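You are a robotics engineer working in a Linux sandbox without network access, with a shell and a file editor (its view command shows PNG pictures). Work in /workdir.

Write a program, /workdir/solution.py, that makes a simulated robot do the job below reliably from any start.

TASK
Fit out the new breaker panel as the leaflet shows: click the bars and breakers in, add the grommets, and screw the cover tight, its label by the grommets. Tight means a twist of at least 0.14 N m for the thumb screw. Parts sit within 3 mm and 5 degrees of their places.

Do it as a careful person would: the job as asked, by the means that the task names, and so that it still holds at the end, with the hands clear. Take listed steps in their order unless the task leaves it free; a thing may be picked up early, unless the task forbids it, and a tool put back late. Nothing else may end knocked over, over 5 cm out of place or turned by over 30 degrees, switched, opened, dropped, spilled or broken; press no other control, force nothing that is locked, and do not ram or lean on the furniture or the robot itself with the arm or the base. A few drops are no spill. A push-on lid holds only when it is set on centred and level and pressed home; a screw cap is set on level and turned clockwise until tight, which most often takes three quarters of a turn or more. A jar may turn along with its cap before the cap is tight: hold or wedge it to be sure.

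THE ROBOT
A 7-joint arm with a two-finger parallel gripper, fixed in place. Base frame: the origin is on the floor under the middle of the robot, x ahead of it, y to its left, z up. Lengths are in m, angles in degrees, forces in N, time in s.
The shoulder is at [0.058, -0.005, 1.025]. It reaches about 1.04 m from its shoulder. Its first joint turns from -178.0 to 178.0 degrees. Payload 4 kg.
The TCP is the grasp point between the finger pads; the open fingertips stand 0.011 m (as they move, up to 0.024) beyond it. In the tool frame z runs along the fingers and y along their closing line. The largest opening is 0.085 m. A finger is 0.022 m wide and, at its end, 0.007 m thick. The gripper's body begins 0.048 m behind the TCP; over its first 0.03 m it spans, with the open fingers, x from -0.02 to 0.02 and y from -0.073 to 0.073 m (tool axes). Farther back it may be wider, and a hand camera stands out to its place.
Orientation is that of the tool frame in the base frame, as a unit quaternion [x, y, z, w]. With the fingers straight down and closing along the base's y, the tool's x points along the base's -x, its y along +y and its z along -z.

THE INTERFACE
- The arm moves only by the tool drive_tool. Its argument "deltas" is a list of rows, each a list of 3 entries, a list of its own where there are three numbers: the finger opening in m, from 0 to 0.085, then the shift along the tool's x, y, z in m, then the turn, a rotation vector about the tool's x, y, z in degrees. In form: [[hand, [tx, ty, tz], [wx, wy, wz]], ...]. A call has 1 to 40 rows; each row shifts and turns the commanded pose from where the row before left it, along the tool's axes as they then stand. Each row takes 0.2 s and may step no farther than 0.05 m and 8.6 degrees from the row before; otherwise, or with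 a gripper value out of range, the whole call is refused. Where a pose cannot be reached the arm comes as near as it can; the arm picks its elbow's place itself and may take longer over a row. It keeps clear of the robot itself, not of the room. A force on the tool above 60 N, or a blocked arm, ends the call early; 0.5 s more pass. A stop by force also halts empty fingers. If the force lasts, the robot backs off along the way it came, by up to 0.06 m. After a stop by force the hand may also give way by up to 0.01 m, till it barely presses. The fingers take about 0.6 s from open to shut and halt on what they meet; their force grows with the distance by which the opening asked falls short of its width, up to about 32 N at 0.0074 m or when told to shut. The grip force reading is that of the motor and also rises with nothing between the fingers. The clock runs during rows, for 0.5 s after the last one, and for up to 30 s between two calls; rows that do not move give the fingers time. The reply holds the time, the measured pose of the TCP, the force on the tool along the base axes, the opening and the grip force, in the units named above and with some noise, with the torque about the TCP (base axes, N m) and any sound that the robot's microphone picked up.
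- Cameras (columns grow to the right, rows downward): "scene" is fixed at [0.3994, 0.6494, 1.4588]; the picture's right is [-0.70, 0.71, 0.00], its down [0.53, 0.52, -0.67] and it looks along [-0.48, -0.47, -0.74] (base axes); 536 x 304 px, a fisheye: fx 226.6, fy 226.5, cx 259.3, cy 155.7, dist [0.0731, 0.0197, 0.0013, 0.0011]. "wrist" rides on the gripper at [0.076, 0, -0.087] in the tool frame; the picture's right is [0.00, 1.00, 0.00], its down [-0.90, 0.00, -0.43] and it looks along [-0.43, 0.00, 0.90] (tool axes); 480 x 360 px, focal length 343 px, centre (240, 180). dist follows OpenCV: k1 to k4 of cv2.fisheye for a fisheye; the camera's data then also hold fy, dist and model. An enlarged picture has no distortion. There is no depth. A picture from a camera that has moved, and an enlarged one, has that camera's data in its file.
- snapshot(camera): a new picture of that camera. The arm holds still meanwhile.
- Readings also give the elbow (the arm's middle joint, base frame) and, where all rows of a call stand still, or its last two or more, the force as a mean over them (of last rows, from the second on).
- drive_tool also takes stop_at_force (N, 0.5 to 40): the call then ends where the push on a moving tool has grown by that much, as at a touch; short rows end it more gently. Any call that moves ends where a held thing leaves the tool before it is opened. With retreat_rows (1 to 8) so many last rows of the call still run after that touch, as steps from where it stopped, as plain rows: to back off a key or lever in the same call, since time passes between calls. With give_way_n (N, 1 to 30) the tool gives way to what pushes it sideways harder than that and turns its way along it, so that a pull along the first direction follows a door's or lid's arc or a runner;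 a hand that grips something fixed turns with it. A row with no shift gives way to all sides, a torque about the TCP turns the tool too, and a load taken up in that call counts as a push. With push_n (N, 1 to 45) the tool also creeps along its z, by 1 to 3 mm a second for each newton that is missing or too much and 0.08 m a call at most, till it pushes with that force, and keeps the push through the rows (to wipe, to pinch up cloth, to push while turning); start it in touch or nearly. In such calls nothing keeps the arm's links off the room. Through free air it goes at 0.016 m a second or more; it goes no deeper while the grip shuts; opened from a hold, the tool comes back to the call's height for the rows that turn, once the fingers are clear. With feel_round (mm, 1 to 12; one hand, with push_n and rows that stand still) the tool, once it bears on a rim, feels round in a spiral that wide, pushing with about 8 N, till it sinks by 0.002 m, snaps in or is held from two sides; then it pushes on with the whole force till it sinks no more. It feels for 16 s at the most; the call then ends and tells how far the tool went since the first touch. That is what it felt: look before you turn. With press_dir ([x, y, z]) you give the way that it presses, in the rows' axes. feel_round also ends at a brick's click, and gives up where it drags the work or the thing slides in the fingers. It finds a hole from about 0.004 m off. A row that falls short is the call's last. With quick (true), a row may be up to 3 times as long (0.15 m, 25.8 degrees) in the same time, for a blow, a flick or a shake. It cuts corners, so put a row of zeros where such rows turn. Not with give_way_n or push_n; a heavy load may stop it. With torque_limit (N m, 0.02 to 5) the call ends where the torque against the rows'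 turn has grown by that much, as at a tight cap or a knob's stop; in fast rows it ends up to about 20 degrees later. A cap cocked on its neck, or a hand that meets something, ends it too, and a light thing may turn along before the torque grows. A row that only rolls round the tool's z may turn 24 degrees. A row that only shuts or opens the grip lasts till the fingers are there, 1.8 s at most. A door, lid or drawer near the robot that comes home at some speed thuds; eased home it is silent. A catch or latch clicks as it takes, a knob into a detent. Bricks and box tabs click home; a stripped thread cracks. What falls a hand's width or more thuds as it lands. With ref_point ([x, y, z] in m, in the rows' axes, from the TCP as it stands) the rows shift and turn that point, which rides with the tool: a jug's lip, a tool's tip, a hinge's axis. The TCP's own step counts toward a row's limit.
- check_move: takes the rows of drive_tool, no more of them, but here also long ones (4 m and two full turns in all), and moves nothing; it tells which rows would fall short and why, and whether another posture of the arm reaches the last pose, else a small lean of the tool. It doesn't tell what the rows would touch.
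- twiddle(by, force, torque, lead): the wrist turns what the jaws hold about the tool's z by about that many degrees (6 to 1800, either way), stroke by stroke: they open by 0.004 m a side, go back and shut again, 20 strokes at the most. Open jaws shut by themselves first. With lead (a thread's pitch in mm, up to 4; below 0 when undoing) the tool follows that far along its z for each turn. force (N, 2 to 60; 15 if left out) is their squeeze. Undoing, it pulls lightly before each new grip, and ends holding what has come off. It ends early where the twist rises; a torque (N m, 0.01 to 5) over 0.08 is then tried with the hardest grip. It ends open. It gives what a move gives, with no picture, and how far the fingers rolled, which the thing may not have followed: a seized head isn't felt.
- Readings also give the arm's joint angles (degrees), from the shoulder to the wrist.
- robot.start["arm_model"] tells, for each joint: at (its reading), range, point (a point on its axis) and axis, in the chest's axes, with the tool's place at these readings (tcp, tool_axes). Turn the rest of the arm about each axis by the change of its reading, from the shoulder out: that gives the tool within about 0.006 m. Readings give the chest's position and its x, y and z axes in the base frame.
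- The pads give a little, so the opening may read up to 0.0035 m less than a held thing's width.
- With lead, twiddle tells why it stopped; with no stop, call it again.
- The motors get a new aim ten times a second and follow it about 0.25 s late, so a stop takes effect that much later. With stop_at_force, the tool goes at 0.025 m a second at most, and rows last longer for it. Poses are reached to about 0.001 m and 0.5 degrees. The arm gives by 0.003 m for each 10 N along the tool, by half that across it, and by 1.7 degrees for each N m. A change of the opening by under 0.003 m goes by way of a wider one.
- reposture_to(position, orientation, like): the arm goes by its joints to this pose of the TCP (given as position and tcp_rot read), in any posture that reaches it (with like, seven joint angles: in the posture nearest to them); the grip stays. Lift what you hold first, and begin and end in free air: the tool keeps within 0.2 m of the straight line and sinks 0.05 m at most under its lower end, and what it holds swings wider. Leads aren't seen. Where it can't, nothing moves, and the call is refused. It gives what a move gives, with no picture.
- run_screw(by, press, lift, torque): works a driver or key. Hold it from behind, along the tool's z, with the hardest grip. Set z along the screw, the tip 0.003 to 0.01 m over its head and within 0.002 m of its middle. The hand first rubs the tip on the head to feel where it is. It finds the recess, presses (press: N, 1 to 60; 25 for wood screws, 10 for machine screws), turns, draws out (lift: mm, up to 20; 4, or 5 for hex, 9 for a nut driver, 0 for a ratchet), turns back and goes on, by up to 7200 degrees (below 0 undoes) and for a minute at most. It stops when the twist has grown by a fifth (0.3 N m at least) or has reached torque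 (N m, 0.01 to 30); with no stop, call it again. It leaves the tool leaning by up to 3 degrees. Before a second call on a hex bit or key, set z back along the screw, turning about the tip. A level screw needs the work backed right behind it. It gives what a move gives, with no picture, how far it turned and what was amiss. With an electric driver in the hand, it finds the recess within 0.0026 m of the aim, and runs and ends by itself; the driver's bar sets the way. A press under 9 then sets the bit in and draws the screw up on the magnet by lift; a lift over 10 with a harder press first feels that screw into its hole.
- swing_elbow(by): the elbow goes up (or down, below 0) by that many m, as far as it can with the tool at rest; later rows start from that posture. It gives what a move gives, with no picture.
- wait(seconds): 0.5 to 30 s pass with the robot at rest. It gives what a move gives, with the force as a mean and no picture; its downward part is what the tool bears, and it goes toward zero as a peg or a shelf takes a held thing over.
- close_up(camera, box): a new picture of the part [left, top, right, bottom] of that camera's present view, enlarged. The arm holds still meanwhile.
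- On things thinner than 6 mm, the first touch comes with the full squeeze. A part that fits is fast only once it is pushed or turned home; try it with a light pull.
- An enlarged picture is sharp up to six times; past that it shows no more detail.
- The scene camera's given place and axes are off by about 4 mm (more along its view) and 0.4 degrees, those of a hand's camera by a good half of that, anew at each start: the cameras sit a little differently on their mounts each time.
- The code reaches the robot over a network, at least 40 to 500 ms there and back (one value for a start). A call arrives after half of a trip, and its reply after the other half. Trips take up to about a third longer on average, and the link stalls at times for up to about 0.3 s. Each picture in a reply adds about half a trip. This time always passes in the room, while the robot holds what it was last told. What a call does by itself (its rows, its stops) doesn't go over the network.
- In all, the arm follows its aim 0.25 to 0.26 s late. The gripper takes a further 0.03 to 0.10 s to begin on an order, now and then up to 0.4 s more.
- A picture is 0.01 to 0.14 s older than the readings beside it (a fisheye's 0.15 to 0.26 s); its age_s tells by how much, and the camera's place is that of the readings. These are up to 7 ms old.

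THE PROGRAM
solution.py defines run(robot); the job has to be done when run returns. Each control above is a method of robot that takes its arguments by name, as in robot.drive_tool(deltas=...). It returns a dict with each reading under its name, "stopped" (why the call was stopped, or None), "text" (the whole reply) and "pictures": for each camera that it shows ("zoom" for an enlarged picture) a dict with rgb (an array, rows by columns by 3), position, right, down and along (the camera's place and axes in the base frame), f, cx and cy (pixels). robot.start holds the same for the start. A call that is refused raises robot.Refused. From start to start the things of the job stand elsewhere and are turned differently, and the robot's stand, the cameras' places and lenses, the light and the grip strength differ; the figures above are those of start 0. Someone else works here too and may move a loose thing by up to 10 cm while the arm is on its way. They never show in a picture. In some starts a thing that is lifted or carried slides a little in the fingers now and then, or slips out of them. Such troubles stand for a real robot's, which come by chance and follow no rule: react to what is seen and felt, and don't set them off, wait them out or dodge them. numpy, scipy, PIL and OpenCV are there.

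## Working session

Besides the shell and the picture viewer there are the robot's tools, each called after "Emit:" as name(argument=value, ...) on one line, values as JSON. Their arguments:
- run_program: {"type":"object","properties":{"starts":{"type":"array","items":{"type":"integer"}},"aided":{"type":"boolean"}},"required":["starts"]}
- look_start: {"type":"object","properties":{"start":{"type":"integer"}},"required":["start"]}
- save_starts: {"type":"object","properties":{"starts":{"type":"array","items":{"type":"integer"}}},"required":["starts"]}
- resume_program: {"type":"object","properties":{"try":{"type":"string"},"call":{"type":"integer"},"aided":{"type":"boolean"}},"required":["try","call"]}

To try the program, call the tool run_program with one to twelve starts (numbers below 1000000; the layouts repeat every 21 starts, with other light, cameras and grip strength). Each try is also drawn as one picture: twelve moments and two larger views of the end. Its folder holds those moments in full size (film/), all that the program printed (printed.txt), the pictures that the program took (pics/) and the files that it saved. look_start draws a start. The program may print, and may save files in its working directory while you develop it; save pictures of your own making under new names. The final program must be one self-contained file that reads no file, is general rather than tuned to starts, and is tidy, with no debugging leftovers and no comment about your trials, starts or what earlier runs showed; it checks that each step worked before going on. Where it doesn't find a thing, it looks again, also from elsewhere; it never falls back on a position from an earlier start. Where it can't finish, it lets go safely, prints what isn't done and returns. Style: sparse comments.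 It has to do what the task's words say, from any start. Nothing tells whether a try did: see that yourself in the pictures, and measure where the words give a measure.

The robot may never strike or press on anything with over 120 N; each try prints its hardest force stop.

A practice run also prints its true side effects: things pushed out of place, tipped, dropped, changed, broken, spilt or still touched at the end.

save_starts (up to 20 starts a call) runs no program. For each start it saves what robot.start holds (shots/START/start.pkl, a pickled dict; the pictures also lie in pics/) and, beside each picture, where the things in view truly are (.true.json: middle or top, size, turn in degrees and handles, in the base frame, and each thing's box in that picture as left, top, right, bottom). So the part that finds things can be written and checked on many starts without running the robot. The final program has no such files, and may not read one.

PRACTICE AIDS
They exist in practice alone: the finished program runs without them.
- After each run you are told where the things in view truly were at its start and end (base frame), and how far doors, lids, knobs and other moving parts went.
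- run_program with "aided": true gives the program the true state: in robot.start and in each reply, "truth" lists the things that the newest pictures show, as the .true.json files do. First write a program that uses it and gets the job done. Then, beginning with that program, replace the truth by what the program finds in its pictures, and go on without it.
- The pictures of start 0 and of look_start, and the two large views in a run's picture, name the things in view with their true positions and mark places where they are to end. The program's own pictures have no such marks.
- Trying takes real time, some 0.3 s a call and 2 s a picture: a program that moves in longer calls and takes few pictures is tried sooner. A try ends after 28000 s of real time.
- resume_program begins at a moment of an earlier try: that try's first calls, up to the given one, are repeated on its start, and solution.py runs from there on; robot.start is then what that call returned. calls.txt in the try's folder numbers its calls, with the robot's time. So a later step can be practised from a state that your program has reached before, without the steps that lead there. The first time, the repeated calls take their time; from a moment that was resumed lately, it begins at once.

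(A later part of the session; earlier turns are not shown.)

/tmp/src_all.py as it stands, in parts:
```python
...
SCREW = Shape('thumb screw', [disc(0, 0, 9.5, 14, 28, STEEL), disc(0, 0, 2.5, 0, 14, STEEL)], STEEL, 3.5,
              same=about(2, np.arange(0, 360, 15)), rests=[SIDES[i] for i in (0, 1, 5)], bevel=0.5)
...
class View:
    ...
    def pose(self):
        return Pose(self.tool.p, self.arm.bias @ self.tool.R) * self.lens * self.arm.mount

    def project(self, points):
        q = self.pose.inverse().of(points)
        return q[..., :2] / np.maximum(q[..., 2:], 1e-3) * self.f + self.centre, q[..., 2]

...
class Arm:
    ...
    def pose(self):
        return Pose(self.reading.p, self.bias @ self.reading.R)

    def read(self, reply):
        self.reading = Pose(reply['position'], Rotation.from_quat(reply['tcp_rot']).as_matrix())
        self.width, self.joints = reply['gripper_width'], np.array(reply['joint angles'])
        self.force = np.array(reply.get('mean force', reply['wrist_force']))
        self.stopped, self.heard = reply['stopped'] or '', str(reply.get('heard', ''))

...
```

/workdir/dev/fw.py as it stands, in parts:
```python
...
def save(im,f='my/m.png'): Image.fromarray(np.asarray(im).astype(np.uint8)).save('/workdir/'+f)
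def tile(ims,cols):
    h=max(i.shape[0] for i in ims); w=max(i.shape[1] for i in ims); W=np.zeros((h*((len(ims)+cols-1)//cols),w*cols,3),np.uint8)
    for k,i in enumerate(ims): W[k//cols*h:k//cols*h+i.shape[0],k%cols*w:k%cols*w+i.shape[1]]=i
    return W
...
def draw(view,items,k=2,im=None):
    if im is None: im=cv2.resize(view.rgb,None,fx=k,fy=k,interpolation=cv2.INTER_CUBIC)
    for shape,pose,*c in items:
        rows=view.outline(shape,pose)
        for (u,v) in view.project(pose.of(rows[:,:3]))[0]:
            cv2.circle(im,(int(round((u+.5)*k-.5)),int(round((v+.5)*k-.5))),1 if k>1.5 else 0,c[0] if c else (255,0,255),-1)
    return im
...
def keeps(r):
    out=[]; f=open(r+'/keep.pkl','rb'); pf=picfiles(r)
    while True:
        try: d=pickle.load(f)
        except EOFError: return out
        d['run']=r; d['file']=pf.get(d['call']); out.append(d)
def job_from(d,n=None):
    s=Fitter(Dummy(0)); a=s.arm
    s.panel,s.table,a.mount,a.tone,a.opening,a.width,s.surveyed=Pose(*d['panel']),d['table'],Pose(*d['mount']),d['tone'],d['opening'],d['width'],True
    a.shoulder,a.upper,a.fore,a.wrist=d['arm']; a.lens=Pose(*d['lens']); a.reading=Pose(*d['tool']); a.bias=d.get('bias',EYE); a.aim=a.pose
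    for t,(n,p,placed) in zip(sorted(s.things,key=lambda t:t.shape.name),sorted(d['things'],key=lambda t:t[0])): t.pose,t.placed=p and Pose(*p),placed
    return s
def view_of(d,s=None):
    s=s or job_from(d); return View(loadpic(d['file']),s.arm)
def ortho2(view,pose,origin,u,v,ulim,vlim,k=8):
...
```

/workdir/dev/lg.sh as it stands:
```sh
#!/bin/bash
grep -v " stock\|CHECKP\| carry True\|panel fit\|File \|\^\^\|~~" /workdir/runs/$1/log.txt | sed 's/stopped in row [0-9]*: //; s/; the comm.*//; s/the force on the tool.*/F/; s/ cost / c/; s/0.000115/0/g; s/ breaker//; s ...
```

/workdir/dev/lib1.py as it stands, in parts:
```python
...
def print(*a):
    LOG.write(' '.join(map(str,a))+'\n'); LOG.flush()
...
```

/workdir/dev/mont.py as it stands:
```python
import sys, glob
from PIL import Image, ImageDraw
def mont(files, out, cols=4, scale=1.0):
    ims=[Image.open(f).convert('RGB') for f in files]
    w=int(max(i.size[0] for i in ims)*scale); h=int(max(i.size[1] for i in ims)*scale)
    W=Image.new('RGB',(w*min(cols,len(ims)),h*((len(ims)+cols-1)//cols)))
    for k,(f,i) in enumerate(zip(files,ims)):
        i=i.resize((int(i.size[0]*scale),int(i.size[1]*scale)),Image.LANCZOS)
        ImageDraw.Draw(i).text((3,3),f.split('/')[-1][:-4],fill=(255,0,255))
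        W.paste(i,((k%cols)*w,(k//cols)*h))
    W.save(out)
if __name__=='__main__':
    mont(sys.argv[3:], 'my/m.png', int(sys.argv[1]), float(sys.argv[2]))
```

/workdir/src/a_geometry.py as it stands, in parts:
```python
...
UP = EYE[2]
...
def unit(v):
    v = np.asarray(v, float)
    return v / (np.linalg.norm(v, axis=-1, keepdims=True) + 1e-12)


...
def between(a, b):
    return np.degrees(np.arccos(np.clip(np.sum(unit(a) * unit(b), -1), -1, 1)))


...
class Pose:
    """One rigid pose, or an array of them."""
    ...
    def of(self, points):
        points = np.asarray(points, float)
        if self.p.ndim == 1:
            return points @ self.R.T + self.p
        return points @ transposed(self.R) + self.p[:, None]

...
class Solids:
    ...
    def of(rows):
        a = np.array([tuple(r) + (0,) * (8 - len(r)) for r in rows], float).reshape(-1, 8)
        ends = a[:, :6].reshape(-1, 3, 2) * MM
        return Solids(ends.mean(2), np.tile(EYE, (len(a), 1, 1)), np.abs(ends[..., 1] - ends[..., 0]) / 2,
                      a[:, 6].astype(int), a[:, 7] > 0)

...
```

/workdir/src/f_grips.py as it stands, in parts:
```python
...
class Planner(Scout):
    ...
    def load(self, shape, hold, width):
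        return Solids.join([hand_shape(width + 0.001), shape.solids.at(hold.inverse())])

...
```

View /workdir/my/m.png

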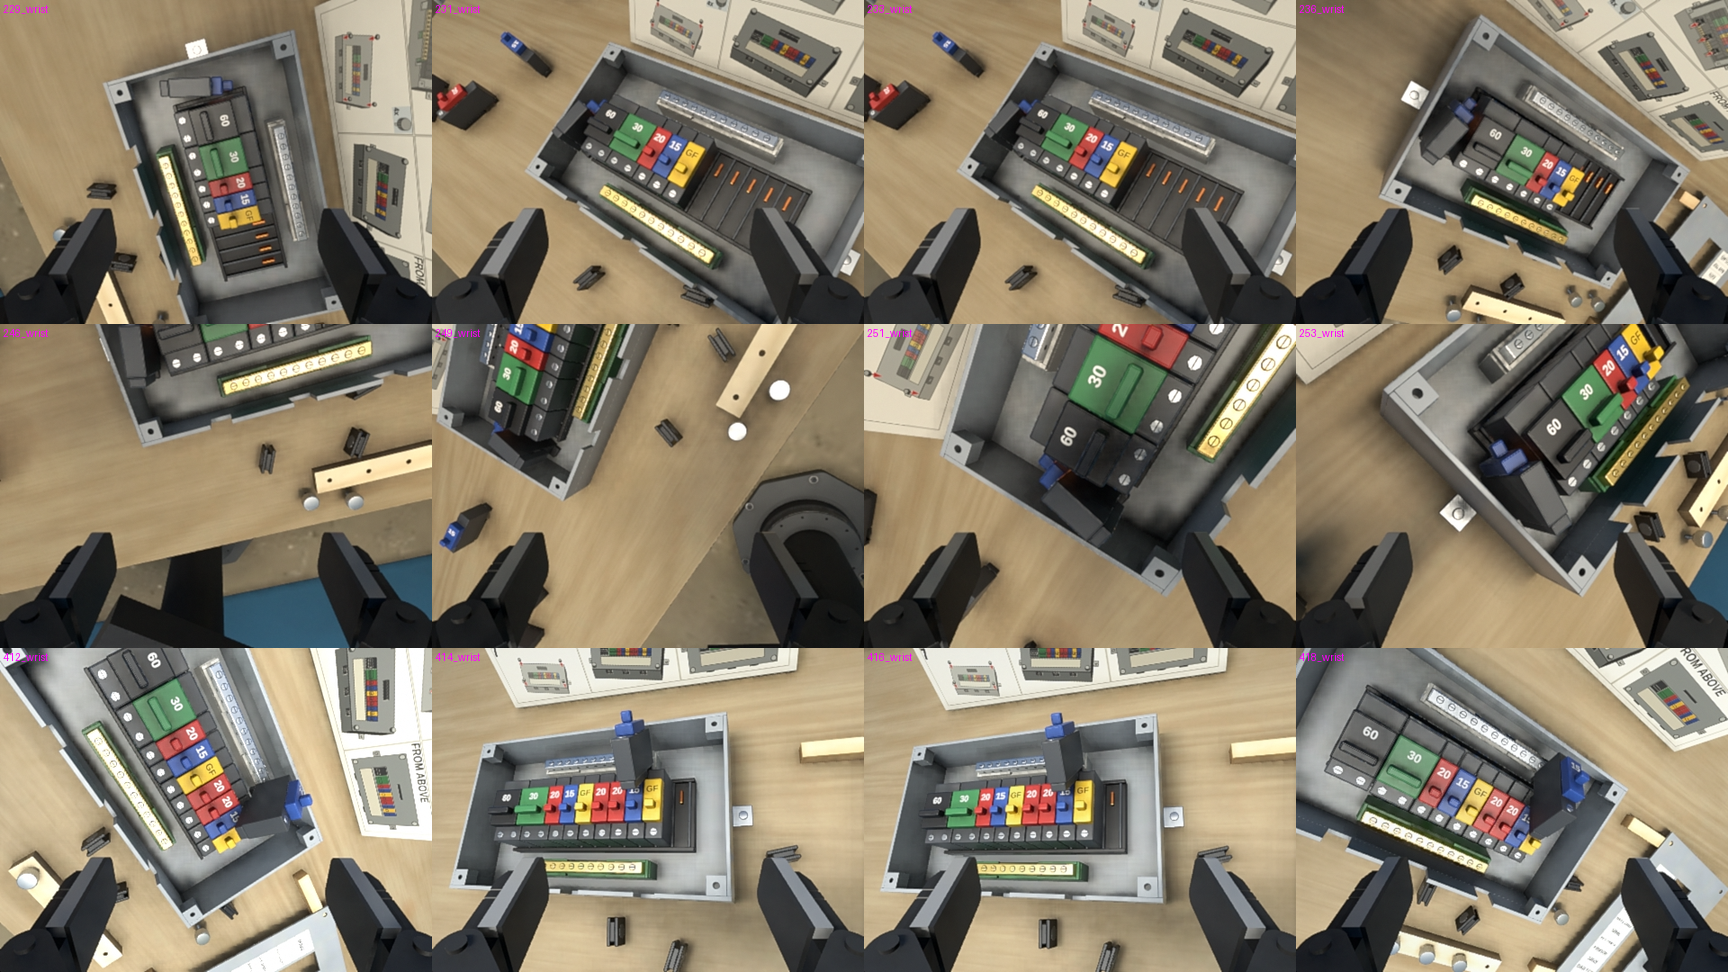

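```bash
cd /workdir; grep " stock red\| stock blue\|move red\|inspect red" runs/018_start29/log.txt | cut -c1-150; cat dev/t33.py; cat dev/fw.py
```

```text
28 49/14  stock red breaker [-277.4 108.3 -0.4] 0.73 0.588 0.506 0.912 1.97 -8.12 True
28 49/14  stock red breaker [-277.4 108.3 -0.4] 0.73 0.588 0.505 0.912 1.97 18 False
28 49/14  stock red breaker [-312.2 -36.7 -0.4] 0.741 0.192 0.546 0.901 2.42 -30 True
28 49/14  stock red breaker [-363.4 -68.8 -0.4] 0.727 0.48 0.446 0.725 1.78 -20.4 True
28 49/14  stock red breaker [-363.4 -68.8 -0.4] 0.727 0.481 0.446 0.725 1.78 18 0
28 49/14  stock red breaker [-328.4 205.7 -0.4] 0.73 0.602 0.534 0.456 1.06 -30 0
28 49/14  stock red breaker [-328.5 205.9 -0.4] 0.725 0.617 0.556 0.452 1.05 -30 0
28 49/17  stock blue breaker [-249.1 -51.9 -0.4] 0.78 0.603 0.588 1.07 2.17 -30 True
28 49/17  stock blue breaker [-249.1 -51.9 -0.4] 0.78 0.603 0.591 1.06 2.15 18.1 False
28 49/17  stock blue breaker [-312.2 -36.7 -0.4] 0.743 0.102 0.54 0.833 2.32 18 False
28 49/17  stock blue breaker [-312.2 -36.8 -0.4] 0.739 0.102 0.544 0.779 2.19 18 False
28 49/17  stock blue breaker [-321.2 45.9 -0.4] 0.709 0.457 0.515 0.74 1.97 -30 True
28 49/17  stock blue breaker [-321.3 46.1 -0.4] 0.693 0.468 0.523 0.708 1.96 18 False
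28 49/17  stock blue breaker [-369.0 375.9 -0.4] 0.722 -0.82 0.294 0.0194 0.0769 -30 False
28 49/17  stock blue breaker [-364.1 403.3 -0.4] 0.642 -1 0.463 0.0166 0.0913 -30 False
28 49/17  stock blue breaker [-370.5 409.5 -0.4] 0.6 -0.851 0.296 0.0129 0.101 -30 False
28 49/17  stock blue breaker [-395.1 405.1 -0.4] 0.546 -0.7 0.346 0.0122 0.183 -30 False
38 92/38  stock blue breaker [-312.3 -36.7 -0.4] 0.819 0.206 0.583 0.712 1.6 18 False
38 92/38  stock blue breaker [-312.3 -36.7 -0.4] 0.819 0.199 0.583 0.711 1.6 18 False
44 100/40  stock blue breaker [-311.7 -37.0 -0.4] 0.816 0.144 0.613 0.391 0.885 17.5 False
44 100/40  stock blue breaker [-311.7 -37.0 -0.4] 0.799 0.145 0.606 0.366 0.861 17.5 False
44 100/40  stock blue breaker [19.1 180.6 -0.4] 0 0 0.571 -0.00192 0.00481 1.96 False
50 108/41  stock blue breaker [-311.7 -37.0 -0.4] 0.817 0.145 0.611 0.391 0.885 17.5 False
50 108/41  stock blue breaker [-311.7 -37.0 -0.4] 0.812 0.144 0.613 0.387 0.885 17.5 False
56 116/44  stock blue breaker [-312.3 -36.8 -0.4] 0.789 0.158 0.606 0.763 1.84 18 False
56 116/44  stock blue breaker [-312.2 -36.8 -0.4] 0.812 0.152 0.606 0.71 1.61 18 False
56 116/44  stock blue breaker [-328.8 206.1 -0.4] 0.756 0.416 0.564 0.368 0.841 -30 True
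56 116/44  stock blue breaker [-328.8 206.0 -0.4] 0.75 0.411 0.563 0.364 0.846 18 0
134 235/56 move red breaker final cost 1.28 w 0.044 hold [6.0 0.0 71.4] [0.000 0.000 -1.000] lean 0.000115 0.000115
136 240/56  inspect red breaker 0.838 0.837 0.545 [0.147 -0.033 -0.000] 2.11
189 320/63 move red breaker final cost 0.583 w 0.044 hold [6.0 0.0 71.4] [0.000 0.000 -1.000] lean 0.000115 0.000115
191 326/63  inspect red breaker 0.834 0.418 0.54 [-0.032 0.413 -0.000] -0.383
import re,glob,sys,collections
acc=collections.defaultdict(list); rej=collections.defaultdict(list)
for f in sorted(glob.glob(f'/workdir/runs/{sys.argv[1]}_*/log.txt')):
    n=f.split('start')[1].split('/')[0]; calls=set()
    for l in open(f):
        m=re.match(r'(\d+) \S+\s+stock (.*) \[(.*)\] (\S+) (\S+) (\S+) (\S+) (\S+) (\S+) (\S+)',l)
        if m:
            calls.add(m[1]); v=[float(m[i]) for i in range(4,10)]
            if m[10]=='True': acc[m[2]].append((v[3],n,m[3],v))
            elif v[5]<4: rej[m[2]].append((v[3],n,m[3],v,m[10]))
    print(n,sorted(calls),end='; ')
print()
for k in acc:
    print(k,'merit median %.2f'%sorted(acc[k])[len(acc[k])//2][0])
    for a in sorted(acc[k])[:(4 if k in('thumb screw','cover rest') else 1)]: print('    acc',*a[1:])
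    for a in sorted(rej[k])[::-1][:(3 if k in('thumb screw',) else 1)]: print('    rej',*a[1:])
import glob, json, pickle, time, sys
SRC=''.join(open(f).read() for f in sorted(glob.glob('/workdir/src/*.py')))
open('/tmp/src_all.py','w').write(SRC); exec(compile(SRC,'/tmp/src_all.py','exec'))
from PIL import Image
def loadpic(f):
    d=json.load(open(f[:-4]+'.json')); d['rgb']=np.array(Image.open(f).convert('RGB')); return d
def save(im,f='my/m.png'): Image.fromarray(np.asarray(im).astype(np.uint8)).save('/workdir/'+f)
def tile(ims,cols):
    h=max(i.shape[0] for i in ims); w=max(i.shape[1] for i in ims); W=np.zeros((h*((len(ims)+cols-1)//cols),w*cols,3),np.uint8)
    for k,i in enumerate(ims): W[k//cols*h:k//cols*h+i.shape[0],k%cols*w:k%cols*w+i.shape[1]]=i
    return W
class FakeArm:
    def __init__(s): s.mount=Pose(); s.tone=TABLE_TONE; s.width=0.085; s.lens=Pose([0.076,0,-0.0876],np.array([[0,1,0],[-0.9028,0,-0.43],[-0.43,0,0.9028]]).T)
    def view(s,pic,width=0.085):
        if isinstance(pic,str): pic=loadpic(pic)
        s.pose=s.reading=camera_pose(pic)*s.lens.inverse(); s.bias=EYE; s.width=width; return View(pic,s)
def draw(view,items,k=2,im=None):
    if im is None: im=cv2.resize(view.rgb,None,fx=k,fy=k,interpolation=cv2.INTER_CUBIC)
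    for shape,pose,*c in items:
        rows=view.outline(shape,pose)
        for (u,v) in view.project(pose.of(rows[:,:3]))[0]:
            cv2.circle(im,(int(round((u+.5)*k-.5)),int(round((v+.5)*k-.5))),1 if k>1.5 else 0,c[0] if c else (255,0,255),-1)
    return im
PAL=np.array([(200,160,110),(255,240,190),(130,130,140),(0,0,0),(255,0,0),(0,0,255),(255,255,0),(0,170,0),(255,255,255),(190,130,0),(150,220,255),(255,0,255)],np.uint8)
RUNS=sorted(glob.glob('/workdir/runs/011_start*')+glob.glob('/workdir/runs/012_start*'))
def loadrun(r):
    a=FakeArm(); fs=sorted(glob.glob(r+'/pics/*_wrist.png'))[1:]
    c=pickle.load(open(r+'/cal.pkl','rb')); a.mount=Pose(*c['mount'])
    vs=[a.view(f) for f in fs[-13:]]
    a.tone=np.median([v.tone for v in vs[:6]],0); vs=[a.view(f) for f in fs[-13:]]
    return a,vs,Pose(*c['panel'])
SHAPES={s.name:s for s in list(globals().values()) if isinstance(s,Shape)}
def loaditems(r): return [(SHAPES[n],Pose(p,R)) for n,p,R in pickle.load(open(r+'/items.pkl','rb'))]
np.set_printoptions(suppress=True,linewidth=250,precision=2)
def fmt(a):
    if isinstance(a,(float,np.floating)): return '%.3g'%a
    if isinstance(a,np.ndarray): return '['+' '.join('%.*f'%(1 if np.abs(a).max()>1.01 else 3,x) for x in a.ravel())+']'
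    if isinstance(a,list): return '['+' '.join(map(fmt,a))+']'
    return str(a)
QUIET=[0]
def log(*a):
    if not QUIET[0]: print(*map(fmt,a))
def keep(*a): pass
note=keep
class Dummy:
    Refused=KeyError
    def __init__(s,n): s.start=pickle.load(open(f'/workdir/shots/{n}/start.pkl','rb'))
def job_of(r):
    n=int(r.split('start')[1])%21; s=Fitter(Dummy(n)); items=loaditems(r); s.panel=items[0][1]; s.table=s.panel.p[2]-0.0004; s.surveyed=True
    for sh,p in items[1:]: next(t for t in s.things if t.shape is sh and t.pose is None).pose=p
    return s
def picfiles(r):
    calls=[l.split() for l in open(r+'/calls.txt') if l.split()[0].isdigit()]
    calls=[int(c[0]) for c in calls if c[3] in ('snapshot','close_up')]
    fs=sorted([f for f in glob.glob(r+'/pics/*.png') if not f.split('/')[-1].startswith('000')],key=lambda f:int(f.split('/')[-1].split('_')[0]))
    return dict(zip(calls[len(calls)-len(fs):],fs))
def keeps(r):
    out=[]; f=open(r+'/keep.pkl','rb'); pf=picfiles(r)
    while True:
        try: d=pickle.load(f)
        except EOFError: return out
        d['run']=r; d['file']=pf.get(d['call']); out.append(d)
def job_from(d,n=None):
    s=Fitter(Dummy(0)); a=s.arm
    s.panel,s.table,a.mount,a.tone,a.opening,a.width,s.surveyed=Pose(*d['panel']),d['table'],Pose(*d['mount']),d['tone'],d['opening'],d['width'],True
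    a.shoulder,a.upper,a.fore,a.wrist=d['arm']; a.lens=Pose(*d['lens']); a.reading=Pose(*d['tool']); a.bias=d.get('bias',EYE); a.aim=a.pose
    for t,(n,p,placed) in zip(sorted(s.things,key=lambda t:t.shape.name),sorted(d['things'],key=lambda t:t[0])): t.pose,t.placed=p and Pose(*p),placed
    return s
def view_of(d,s=None):
    s=s or job_from(d); return View(loadpic(d['file']),s.arm)
def ortho2(view,pose,origin,u,v,ulim,vlim,k=8):
    U,V=np.meshgrid(np.arange(ulim[0],ulim[1],1/k),np.arange(vlim[1],vlim[0],-1/k))
    P=(np.array(origin)+U[...,None]*np.array(u)+V[...,None]*np.array(v))*MM
    px=view.project(pose.of(P.reshape(-1,3)))[0].reshape(U.shape+(2,)).astype(np.float32)
    im=cv2.remap(view.rgb,px,None,cv2.INTER_CUBIC)
    for x in range(int(np.ceil(ulim[0]/5)*5),int(ulim[1]),5):
        cv2.line(im,(int((x-ulim[0])*k),0),(int((x-ulim[0])*k),10 if x%10==0 else 5),(255,0,255))
        if x%10==0: cv2.putText(im,str(x),(int((x-ulim[0])*k)+2,18),0,.35,(255,0,255))
    for y in range(int(np.ceil(vlim[0]/5)*5),int(vlim[1]),5):
        cv2.line(im,(0,int((vlim[1]-y)*k)),(10,int((vlim[1]-y)*k)),(255,0,255)); cv2.putText(im,str(y),(12,int((vlim[1]-y)*k)+3),0,.35,(255,0,255))
    return im
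```

```bash
cd /workdir; dev/lg.sh 018_start51 | grep -v review | head -30 | cut -c1-230; echo; dev/lg.sh 018_start38 | sed -n '/FILLED 15/,$p' | grep -v "review\|^    hunt\|^[0-9]* [0-9/]* $" | head -60
```

```text
14 34/2 calibrated 0.888 [0.736 0.241 0.741] -45 [0.5 1.1 -0.0] [-0.119 0.063 -0.063] [0.025 -0.026 -0.013]
28 54/55 slide neutral bar 74 0.012 0.004 [0.523 0.523 0.523 0.523 0.523] 0.0911 from [-114.1 -215.5 4.4] [21.2 21.2 0.0] [0 0 -1.0] to [-98.7 -193.8 6.6] -7.69e-15
30 88/55  inspect neutral bar 0.836 0.7 0.565 [-0.178 0.052 0] 0.69
35 96/55  slid 12 [21.8 21.2 0.9] [0.5 -0.4 0.1] 
43 108/59 
    hunt neutral bar [-97.5 -192.3 6.6] [0 0 1.0] [78.7 74.9 55.1 76.3 148.6] -12.3 
    hunt neutral bar [-109.4 -190.4 6.6] [0 0 1.0] [75.0 56.2 50.4 66.0 148.6] -1.06 
    hunt neutral bar [-97.8 -194.0 6.6] [0 0 1.0] [62.4 78.2 44.5 47.3 124.3] -12.2 
    hunt neutral bar [-97.5 -192.3 6.6] [0 0 1.0] [78.6 74.9 55.2 76.1 148.6] -12.2 
    hunt neutral bar [-97.5 -192.3 6.6] [0 0 1.0] [78.5 74.9 55.1 76.0 148.6] -12.3 
    hunt neutral bar [-98.0 -193.4 11.0] [0.058 0.225 0.973] [64.1 69.0 47.0 47.7 125.7] -11.9 
    hunt neutral bar [-97.5 -192.2 6.6] [0 0 1.0] [75.5 73.9 54.3 71.3 148.6] -12.3
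47 117/62 
    hunt neutral bar [-92.3 -194.0 6.6] [0 0 1.0] [59.6 75.4 36.0 41.6 124.3] -9.25 
    hunt neutral bar [-97.5 -192.7 6.6] [0 0 1.0] [80.2 83.2 63.0 69.1 124.3] -12.4 
    hunt neutral bar [-121.1 -189.0 6.6] [0 0 1.0] [70.4 49.3 51.9 47.8 120.8] 0.886 
    hunt neutral bar [-109.3 -190.9 6.6] [0 0 1.0] [74.4 63.5 56.0 57.4 124.3] -1.66 
    hunt neutral bar [-97.5 -192.8 6.6] [0 0 1.0] [80.6 83.3 62.6 69.6 124.3] -12.4 
    hunt neutral bar [-97.5 -192.8 6.6] [0 0 1.0] [80.8 82.9 62.9 69.8 124.3] -12.4 
    hunt neutral bar [-109.3 -191.0 6.6] [0 0 1.0] [74.9 64.6 56.6 58.2 124.3] -1.99
47 117/84 slide neutral bar 74 0.012 0.008 [0.562 0.562 0.562 0.562 0.573] 0.0911 from [-110.4 -190.7 4.4] [-0.0 -30.0 0.0] [0 0 -1.0] to [-97.5 -222.8 6.6] 6.22e-15
49 143/84  inspect neutral bar 0.848 0.853 0.62 [0.061 0.139 0] -0.0131
54 152/84  slid 11.8 [-0.2 -30.5 0.1] [-0.1 0.5 0.7] 
62 164/87 
    hunt neutral bar [-97.5 -220.2 6.6] [0 0 1.0] [74.4 75.9 53.2 70.4 148.6] -19.7 
    hunt neutral bar [-97.6 -220.0 6.6] [0 0 1.0] [74.2 74.5 53.0 69.8 148.6] -19.7 
    hunt neutral bar [-95.1 -222.9 5.6] [0 1.0 0] [60.1 56.4 40.2 42.5 133.1] -18.9 
    hunt neutral bar [-97.6 -220.2 6.6] [0 0 1.0] [75.3 76.2 53.1 72.0 148.6] -19.8 
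    hunt neutral bar [-97.7 -220.9 6.1] [0 -0.036 0.999] [75.6 78.1 54.4 64.1 123.9] -20.1 
    hunt neutral bar [-97.6 -220.0 6.6] [0 0 1.0] [73.8 75.3 53.5 69.5 148.6] -19.7 

582 961/141 FILLED 15
582 961/143 move thumb screw final c0.294 w 0.019 hold [-2.5 -4.3 39.3] [0 0 -1.0] lean 0 0
584 967/143  inspect thumb screw 0.813 0.562 0.324 [0.405 -0.322 0] 0.00211
589 974/143  grip 18.5 [-0.395 0.171 0.355] [-0.010 0.430 -0.110]
592 978/144  in hand thumb screw 0.704 0.716 [0.061 -0.105 0.044] [0 0.021 0]
599 987/144  lower [0.950 -0.065 0.135] [0.8 0.1 1.0]  F
603 992/144  verify 0.81 0.127 0.407 [-0.014 -0.121 0.881] [0.255 0.008 0]
603 992/144 FILLED 16
603 992/146 move thumb screw [-259.9 -90.1 9.1] c12.2 w 0.019 hold [5.1 19.2 3.7] [-0.224 -0.837 0.5] lean 60 30
605 998/147  inspect thumb screw 0.821 0.678 0.504 [-0.5 -1.0 -0.0] 0.0542
610 1004/147  grip 8.9 [0.268 0.238 -0.463] [0.060 0.070 -0.050]
613 1009/147 MISHAP the thumb screw was missed
622 1022/155 move thumb screw [-259.9 -90.1 9.1] c12.7 w 0.019 hold [-9.9 17.2 3.7] [0.433 -0.750 0.5] lean 60 30
624 1029/155  inspect thumb screw 0.786 0.609 0.456 [-1.2 -1.2 -0.0] 0.00902
630 1037/155  grip 7.3 [-0.589 -0.260 0.437] [-0.3 -0.050 0.260]
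633 1041/155 MISHAP the thumb screw was missed
642 1055/163 move thumb screw [-259.9 -90.1 9.1] c14.1 w 0.019 hold [0.0 19.9 3.7] [0 -0.866 0.5] lean 60 30
644 1062/163  inspect thumb screw 0.762 0.654 0.508 [-0.8 -1.4 0.0] 0.0451
650 1070/163  grip 7.3 [0.173 -0.094 -0.563] [-0.340 0.450 0.190]
653 1075/163 MISHAP the thumb screw was missed
662 1088/171 move thumb screw [-250.0 -100.0 27.6] c14.5 w 0.019 hold [3.5 -3.5 -1.3] [0 0 1.0] lean 0162 0
664 1096/171  inspect thumb screw 0.775 0.511 0.478 [0.2 1.7 -0.0] 0.0146
669 1103/172  grip 18.8 [0.158 0.184 0.091] [0.160 -0.260 0]
672 1111/172  in hand thumb screw 0.571 0.576 [-0.062 0.016 -0.045] [0 -0.028 0]
676 1116/172  lower [0.665 0.159 0.069] [0 0.1 0.7]  F
679 1120/174 move thumb screw [-361.5 -103.6 9.1] c10.9 w 0.019 hold [17.2 -9.9 3.7] [-0.750 0.433 0.5] lean 60 30
681 1128/175  inspect thumb screw 0.852 0.656 0.55 [-0.459 0.362 0] 0.103
685 1134/175  grip 8.7 [0.048 -0.525 0.237] [0.040 -0.090 -0.160]
688 1138/175 MISHAP the thumb screw was missed
697 1151/183 move thumb screw [-361.5 -103.6 9.1] c11.3 w 0.019 hold [9.9 17.2 3.7] [-0.433 -0.750 0.5] lean 60 30
699 1159/183  inspect thumb screw 0.857 0.613 0.518 [-1.5 1.4 -0.0] -0.0294
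703 1164/183  grip 8.5 [0.4 0.1 1.1] [0.160 -0.030 -0.240]
706 1169/183 MISHAP the thumb screw was missed
715 1181/190 move thumb screw [-361.5 -103.6 9.1] c10.9 w 0.019 hold [-14.1 14.1 3.7] [0.612 -0.612 0.5] lean 60 30
717 1187/190  inspect thumb screw 0.849 0.722 0.504 [-0.8 1.5 -0.0] -0.0057
723 1195/190  grip 8.9 [0.446 -0.173 -0.363] [0.230 -0.260 0.120]
726 1199/190 MISHAP the thumb screw was missed
735 1212/197 move thumb screw [-361.5 -103.6 9.1] c10.9 w 0.019 hold [9.9 -17.2 3.7] [-0.433 0.750 0.5] lean 60 30
737 1218/197  inspect thumb screw 0.862 0.698 0.506 [-0.7 1.3 -0.0] 0.0159
743 1226/197  grip 7.3 [0.662 0.491 0.037] [0.110 0.040 0.180]
746 1231/197 MISHAP the thumb screw was missed
755 1245/204 move thumb screw [-361.5 -103.6 9.1] c11.1 w 0.019 hold [-5.1 -19.2 3.7] [0.224 0.837 0.5] lean 60 30
757 1251/204  inspect thumb screw 0.828 0.67 0.556 [-0.8 1.8 -0.0] -0.0192
762 1258/204  grip 7.7 [-0.336 0.560 0.037] [0.150 -0.370 0]
765 1262/204 MISHAP the thumb screw was missed
774 1276/211 move thumb screw [-361.5 -103.6 9.1] c12 w 0.019 hold [9.9 -17.2 3.7] [-0.433 0.750 0.5] lean 60 30
776 1282/212  inspect thumb screw 0.842 0.562 0.57 [-1.8 1.6 -0.0] 0.00603
781 1289/212  grip 7.5 [0.157 -0.626 -0.063] [0.040 0.2 -0.340]
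784 1294/212 MISHAP the thumb screw was missed
793 1306/219 move thumb screw [-361.5 -103.6 9.1] c11 w 0.019 hold [-19.9 0.0 3.7] [0.866 0 0.5] lean 60 30
795 1313/219  inspect thumb screw 0.852 0.703 0.511 [-0.8 1.9 -0.0] 0.0217
801 1321/219  grip 7.3 [-0.187 -0.006 -0.863] [0.340 0.230 0.190]
804 1326/219 MISHAP the thumb screw was missed
813 1339/227 move thumb screw [-361.5 -103.6 9.1] c11.3 w 0.019 hold [-5.1 -19.2 3.7] [0.224 0.837 0.5] lean 60 30
815 1346/227  inspect thumb screw 0.894 0.665 0.548 [-1.3 1.1 -0.0] -0.0409
820 1353/227  grip 7.2 [0.388 0.540 0.237] [0.170 0.3 0.210]
823 1357/227 MISHAP the thumb screw was missed
832 1371/235 move thumb screw [-361.5 -103.6 9.1] c11 w 0.019 hold [-5.1 -19.2 3.7] [0.224 0.837 0.5] lean 60 30
834 1378/235  inspect thumb screw 0.866 0.613 0.535 [-0.5 1.3 -0.0] 0.0164
838 1384/235  grip 7.3 [0.597 0.376 -0.363] [-0.020 -0.310 -0.080]
```

```bash
cd /workdir; grep "stock thumb" runs/018_start38/log.txt | grep True; cat > dev/t40.py <<'E'
exec(open('/workdir/dev/fw.py').read())
r='/workdir/runs/018_start38'; ims=[]
for d in keeps(r):
    if d['shape']=='thumb screw' and d['call'] in (584,605,622,624,664,672,679,681,697,699):
        s=job_from(d); v=view_of(d,s); p=Pose(*d['pose']); u=v.project(p.of(SCREW.middle))[0]
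        im=draw(v,[(SCREW,p)],4); x,y=(np.clip(u,45,[435,315])*4).astype(int); ims.append(im[y-180:y+180,x-180:x+180].copy()); cv2.putText(ims[-1],'%d %s'%(d['call'],d['kind']),(5,15),0,.5,(255,0,255))
save(tile(ims,5))
E
cd dev; OMP_NUM_THREADS=1 python3 t40.py
```

```text
28 50/33  stock thumb screw [16.0 -180.2 -0.4] 0.722 0.78 0.425 0.924 1.25 1.96 True
28 50/33  stock thumb screw [84.2 -160.4 -0.1] 0.705 0.725 0.383 0.87 1.24 -17 True
28 50/33  stock thumb screw [118.8 -205.6 1.6] 0.833 0.532 0.617 0.562 0.66 -0.0166 True
```

View /workdir/my/m.png

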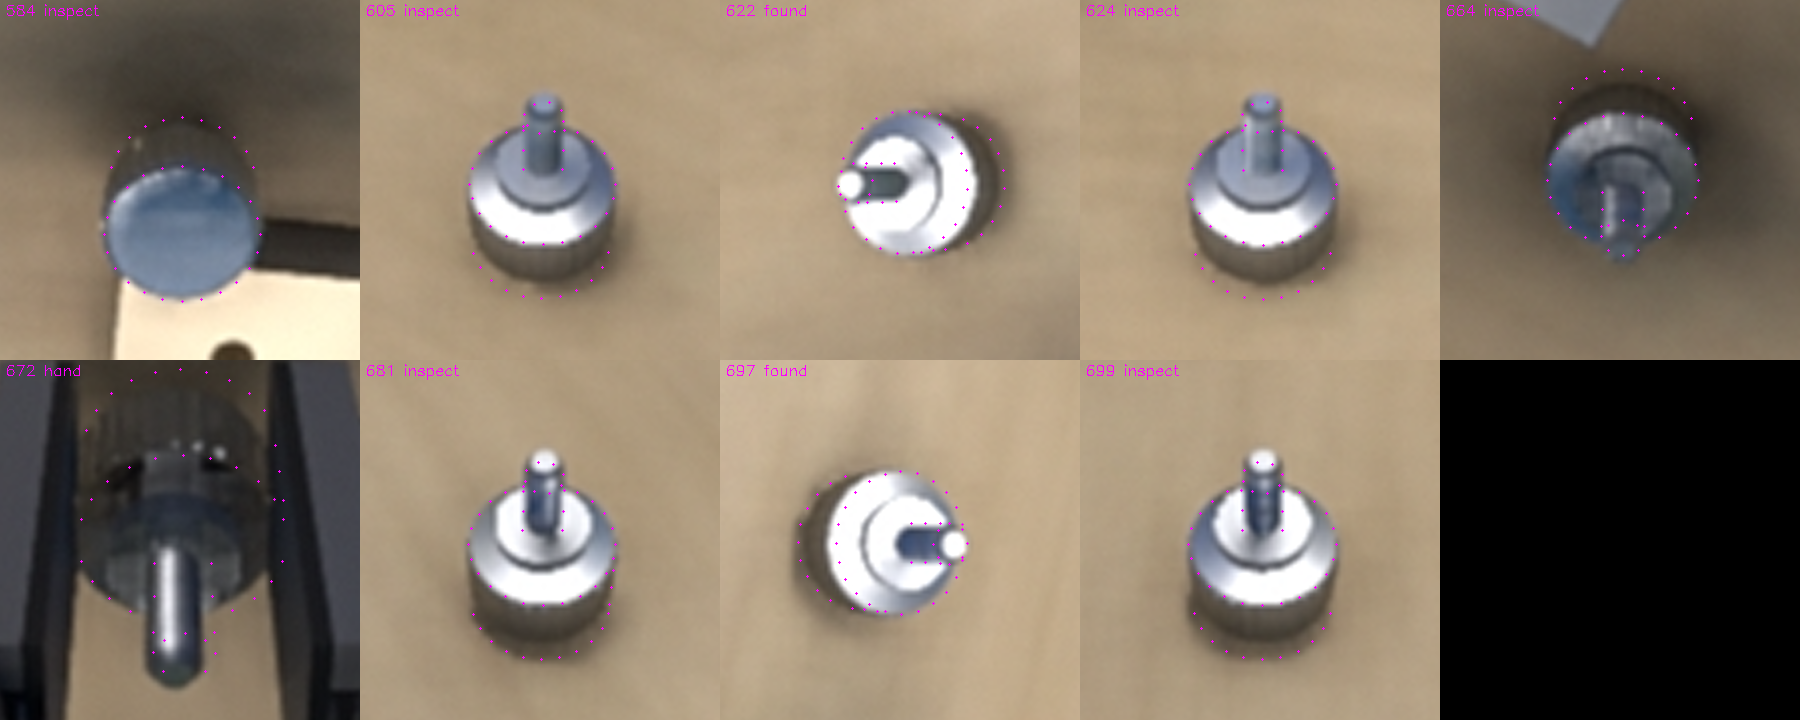

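```bash
cd /workdir; grep -n "hunt thumb" runs/018_start38/log.txt | head -12 | cut -c1-150; python3 - <<'E'
import pickle,numpy as np
np.set_printoptions(suppress=True,precision=1)
for n in range(21):
    d=pickle.load(open(f'my/lay_{n}.pkl','rb'))
    p,R=d['panel']
    print(n,[ (((t[1][0]-p)@R*1000).round().astype(int).tolist(), round(t[1][1][2,2],1)) if t[1] else None for t in d['things'] if t[0] in('thumb screw','screw strip')])
E
python3 dev/mont.py 3 1.0 runs/018_start38/pics/0{05,08,10,13,23,25}_wrist.png; ls runs/018_start38/pics | grep png | head -20 | tr '\n' ' '
```

```text
198:    hunt thumb screw [-386.2 -190.6 9.1] [-1.000 -0.000 0.000] [67.1 36.5 58.0 5.2 16.5] 13.2 
199:    hunt thumb screw [-396.1 -186.2 9.1] [-1.000 -0.000 0.000] [48.2 40.1 48.0 2.0 17.5] 13.3 
200:    hunt thumb screw [-439.0 -81.8 13.6] [0.000 -0.000 -1.000] [59.0 -32.4 48.9 0.9 18.0] 14 
201:    hunt thumb screw [-339.0 -93.5 77.7] [-0.816 -0.575 -0.068] [99.9 -88.5 84.5 1.7 3.0] 2.85 
202:    hunt thumb screw [-339.0 -92.1 78.2] [-0.819 0.572 -0.046] [90.8 -80.7 76.8 2.7 5.5] 4.98 
203:    hunt thumb screw [-343.3 -87.6 86.0] [-0.463 -0.190 -0.866] [89.4 -100.0 62.3 1.0 3.5] 1.43 
204:    hunt thumb screw [-342.4 -86.3 79.6] [0.396 -0.395 -0.829] [83.2 -99.9 60.4 1.9 4.5] 9.1
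213:    hunt thumb screw [-289.3 -25.0 13.6] [0.000 0.000 -1.000] [52.7 -17.3 42.5 1.3 17.5] 14 
214:    hunt thumb screw [-341.6 -108.8 13.6] [0.000 0.000 -1.000] [62.6 -6.4 46.9 3.3 16.0] 14 
215:    hunt thumb screw [-300.9 -168.9 13.6] [-0.000 0.000 -1.000] [66.6 39.5 41.1 3.1 8.5] 14 
216:    hunt thumb screw [-159.1 -104.0 65.6] [-0.859 0.151 -0.488] [48.1 41.6 21.1 4.6 13.5] 3.31 
217:    hunt thumb screw [-155.9 -100.0 69.8] [-0.875 -0.419 0.242] [60.0 41.1 28.9 3.8 7.0] -0.416 
0 [([95, -206, 0], np.float64(1.0)), ([-44, -141, 0], np.float64(1.0)), ([71, -186, -1], np.float64(1.0)), ([189, -196, -1], np.float64(1.0)), ([75, -225, 0], np.float64(1.0))]
1 [([95, -205, 0], np.float64(1.0)), ([101, -157, -1], np.float64(1.0)), ([165, -206, 1], np.float64(1.0)), ([73, -206, 2], np.float64(1.0)), ([27, -205, 2], np.float64(1.0))]
2 [([95, -205, 0], np.float64(1.0)), ([116, -183, -1], np.float64(1.0)), ([16, -230, 0], np.float64(1.0)), ([70, -240, 0], np.float64(1.0)), None]
3 [([96, -205, 0], np.float64(1.0)), ([73, -168, -1], np.float64(1.0)), ([166, -206, 1], np.float64(1.0)), ([156, -250, -1], np.float64(1.0)), ([73, -206, 1], np.float64(1.0))]
4 [([95, -205, 0], np.float64(1.0)), ([26, -205, 2], np.float64(1.0)), ([72, -206, 2], np.float64(1.0)), ([165, -205, 2], np.float64(1.0)), ([75, -261, -1], np.float64(1.0))]
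5 [([95, -205, 0], np.float64(1.0)), ([119, -206, 2], np.float64(1.0)), ([185, -235, 0], np.float64(1.0)), ([-73, -238, -1], np.float64(1.0)), ([121, -243, 0], np.float64(1.0))]
6 [([95, -205, 0], np.float64(1.0)), ([122, -167, 0], np.float64(1.0)), ([33, -229, 0], np.float64(1.0)), ([119, -206, 1], np.float64(1.0)), ([83, -247, 0], np.float64(1.0))]
7 [([96, -205, 0], np.float64(1.0)), ([-57, -234, 0], np.float64(1.0)), ([284, -219, 0], np.float64(1.0)), ([72, -241, 0], np.float64(1.0)), ([-16, -245, -1], np.float64(1.0))]
8 [([95, -205, 0], np.float64(1.0)), ([165, -149, 0], np.float64(1.0)), ([-1, -225, 0], np.float64(1.0)), ([51, -238, 0], np.float64(1.0)), ([210, -144, 0], np.float64(1.0))]
9 [([95, -205, 0], np.float64(1.0)), ([-5, -192, 0], np.float64(1.0)), ([164, -205, 2], np.float64(1.0)), ([89, -236, 0], np.float64(1.0)), ([146, -241, -1], np.float64(1.0))]
10 [([95, -205, 0], np.float64(1.0)), ([22, -227, 0], np.float64(1.0)), ([73, -206, 2], np.float64(1.0)), ([165, -205, 2], np.float64(1.0)), ([119, -205, 2], np.float64(1.0))]
11 [([95, -205, 0], np.float64(1.0)), ([67, -184, 0], np.float64(1.0)), ([186, -219, 0], np.float64(1.0)), ([92, -232, -1], np.float64(1.0)), ([137, -268, -2], np.float64(1.0))]
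12 [([95, -205, 0], np.float64(1.0)), ([73, -206, 1], np.float64(1.0)), ([36, -235, -1], np.float64(1.0)), ([119, -206, 1], np.float64(1.0)), ([95, -258, -1], np.float64(1.0))]
13 [([95, -205, 0], np.float64(1.0)), ([-3, -220, 0], np.float64(1.0)), ([168, -186, 1], np.float64(1.0)), ([56, -257, 0], np.float64(1.0)), ([-50, -243, -1], np.float64(1.0))]
14 [([95, -205, 0], np.float64(1.0)), ([31, -181, -1], np.float64(1.0)), ([119, -205, 2], np.float64(1.0)), ([73, -205, 2], np.float64(1.0)), ([260, -167, -1], np.float64(1.0))]
15 [([95, -205, 0], np.float64(1.0)), ([112, -185, -1], np.float64(1.0)), ([61, -224, 1], np.float64(1.0)), ([166, -206, 1], np.float64(1.0)), ([-59, -225, 0], np.float64(1.0))]
16 [([95, -205, 0], np.float64(1.0)), ([-19, -217, 0], np.float64(1.0)), ([75, -240, 0], np.float64(1.0)), ([154, -183, 0], np.float64(1.0)), ([151, -223, 2], np.float64(1.0))]
17 [([95, -205, 0], np.float64(1.0)), ([16, -180, 0], np.float64(1.0)), ([84, -160, 0], np.float64(1.0)), ([119, -206, 2], np.float64(1.0)), ([198, -150, 28], np.float64(-1.0))]
18 [([95, -205, 0], np.float64(1.0)), ([-41, -221, 0], np.float64(1.0)), ([36, -231, 0], np.float64(1.0)), ([139, -227, 0], np.float64(1.0)), ([94, -224, 2], np.float64(1.0))]
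19 [([95, -205, 0], np.float64(1.0)), ([119, -205, 2], np.float64(1.0)), ([73, -206, 2], np.float64(1.0)), ([220, -96, 0], np.float64(1.0)), ([27, -205, 2], np.float64(1.0))]
20 [([95, -205, 0], np.float64(1.0)), ([134, -161, 0], np.float64(1.0)), ([26, -183, -1], np.float64(1.0)), ([119, -206, 2], np.float64(1.0)), ([-169, -4, 0], np.float64(1.0))]
000_scene.png 000_wrist.png 005_wrist.png 008_wrist.png 010_wrist.png 013_wrist.png 016_wrist.png 018_wrist.png 021_wrist.png 023_wrist.png 025_wrist.png 028_wrist.png 030_wrist.png 032_wrist.png 035_wrist.png 038_wrist.png 040_wrist.png 043_wrist.png 045_wrist.png 047_wrist.png 
```

```bash
cd /workdir; cat > dev/t41.py <<'E'
exec(open('/workdir/dev/fw.py').read())
r='/workdir/runs/018_start38'; ims=[]
ks=[d for d in keeps(r) if d['shape']=='thumb screw' and d['call']>=681 and d['kind'] in('inspect','found')]
# triangulate the tip from bright spot
P=[];
for d in ks[:12]:
    s=job_from(d); v=view_of(d,s); p=Pose(*d['pose']); print(d['call'],d['kind'],p.p*1000, between(v.pose.p-p.p,UP), np.linalg.norm(v.pose.p-p.p))
for d in [k for k in ks if k['kind']=='inspect'][:4]:
    s=job_from(d); v=view_of(d,s); p=Pose(*d['pose']); e=unit((v.pose.p-p.p)*[1,1,0]); side=np.cross(UP,e)
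    ims.append(ortho2(v,Pose(np.r_[p.p[:2],s.table]),(0,0,0),side,UP,(-14,14),(-14,36),16))
save(tile(ims,4))
E
cd dev; OMP_NUM_THREADS=1 python3 t41.py
```

```text
681 inspect [451.68 311.16 768.11] 36.968834152256164 0.1650945165458846
697 found [455.3  301.73 768.11] 27.224599175470765 0.1689809067910504
699 inspect [453.78 303.11 768.11] 36.66813239566225 0.16415929090930487
715 found [459.28 297.8  768.11] 26.517594140202988 0.16844256777420197
717 inspect [458.53 299.34 768.11] 37.19463265004527 0.1631839523023645
735 found [465.17 285.89 768.11] 26.36743432855094 0.16867178354521153
737 inspect [464.43 287.19 768.11] 37.04737178271508 0.1633572116438084
755 found [466.06 273.38 768.11] 26.13678982173999 0.17003828406444702
757 inspect [465.24 275.21 768.11] 36.202882316964754 0.16380444574822417
774 found [468.64 267.5  768.11] 26.843727652544192 0.17061103030770677
776 inspect [466.86 269.12 768.11] 36.33290110963979 0.16577813061469335
793 found [484.33 257.4  768.11] 26.44624490545504 0.1687874537420886
```

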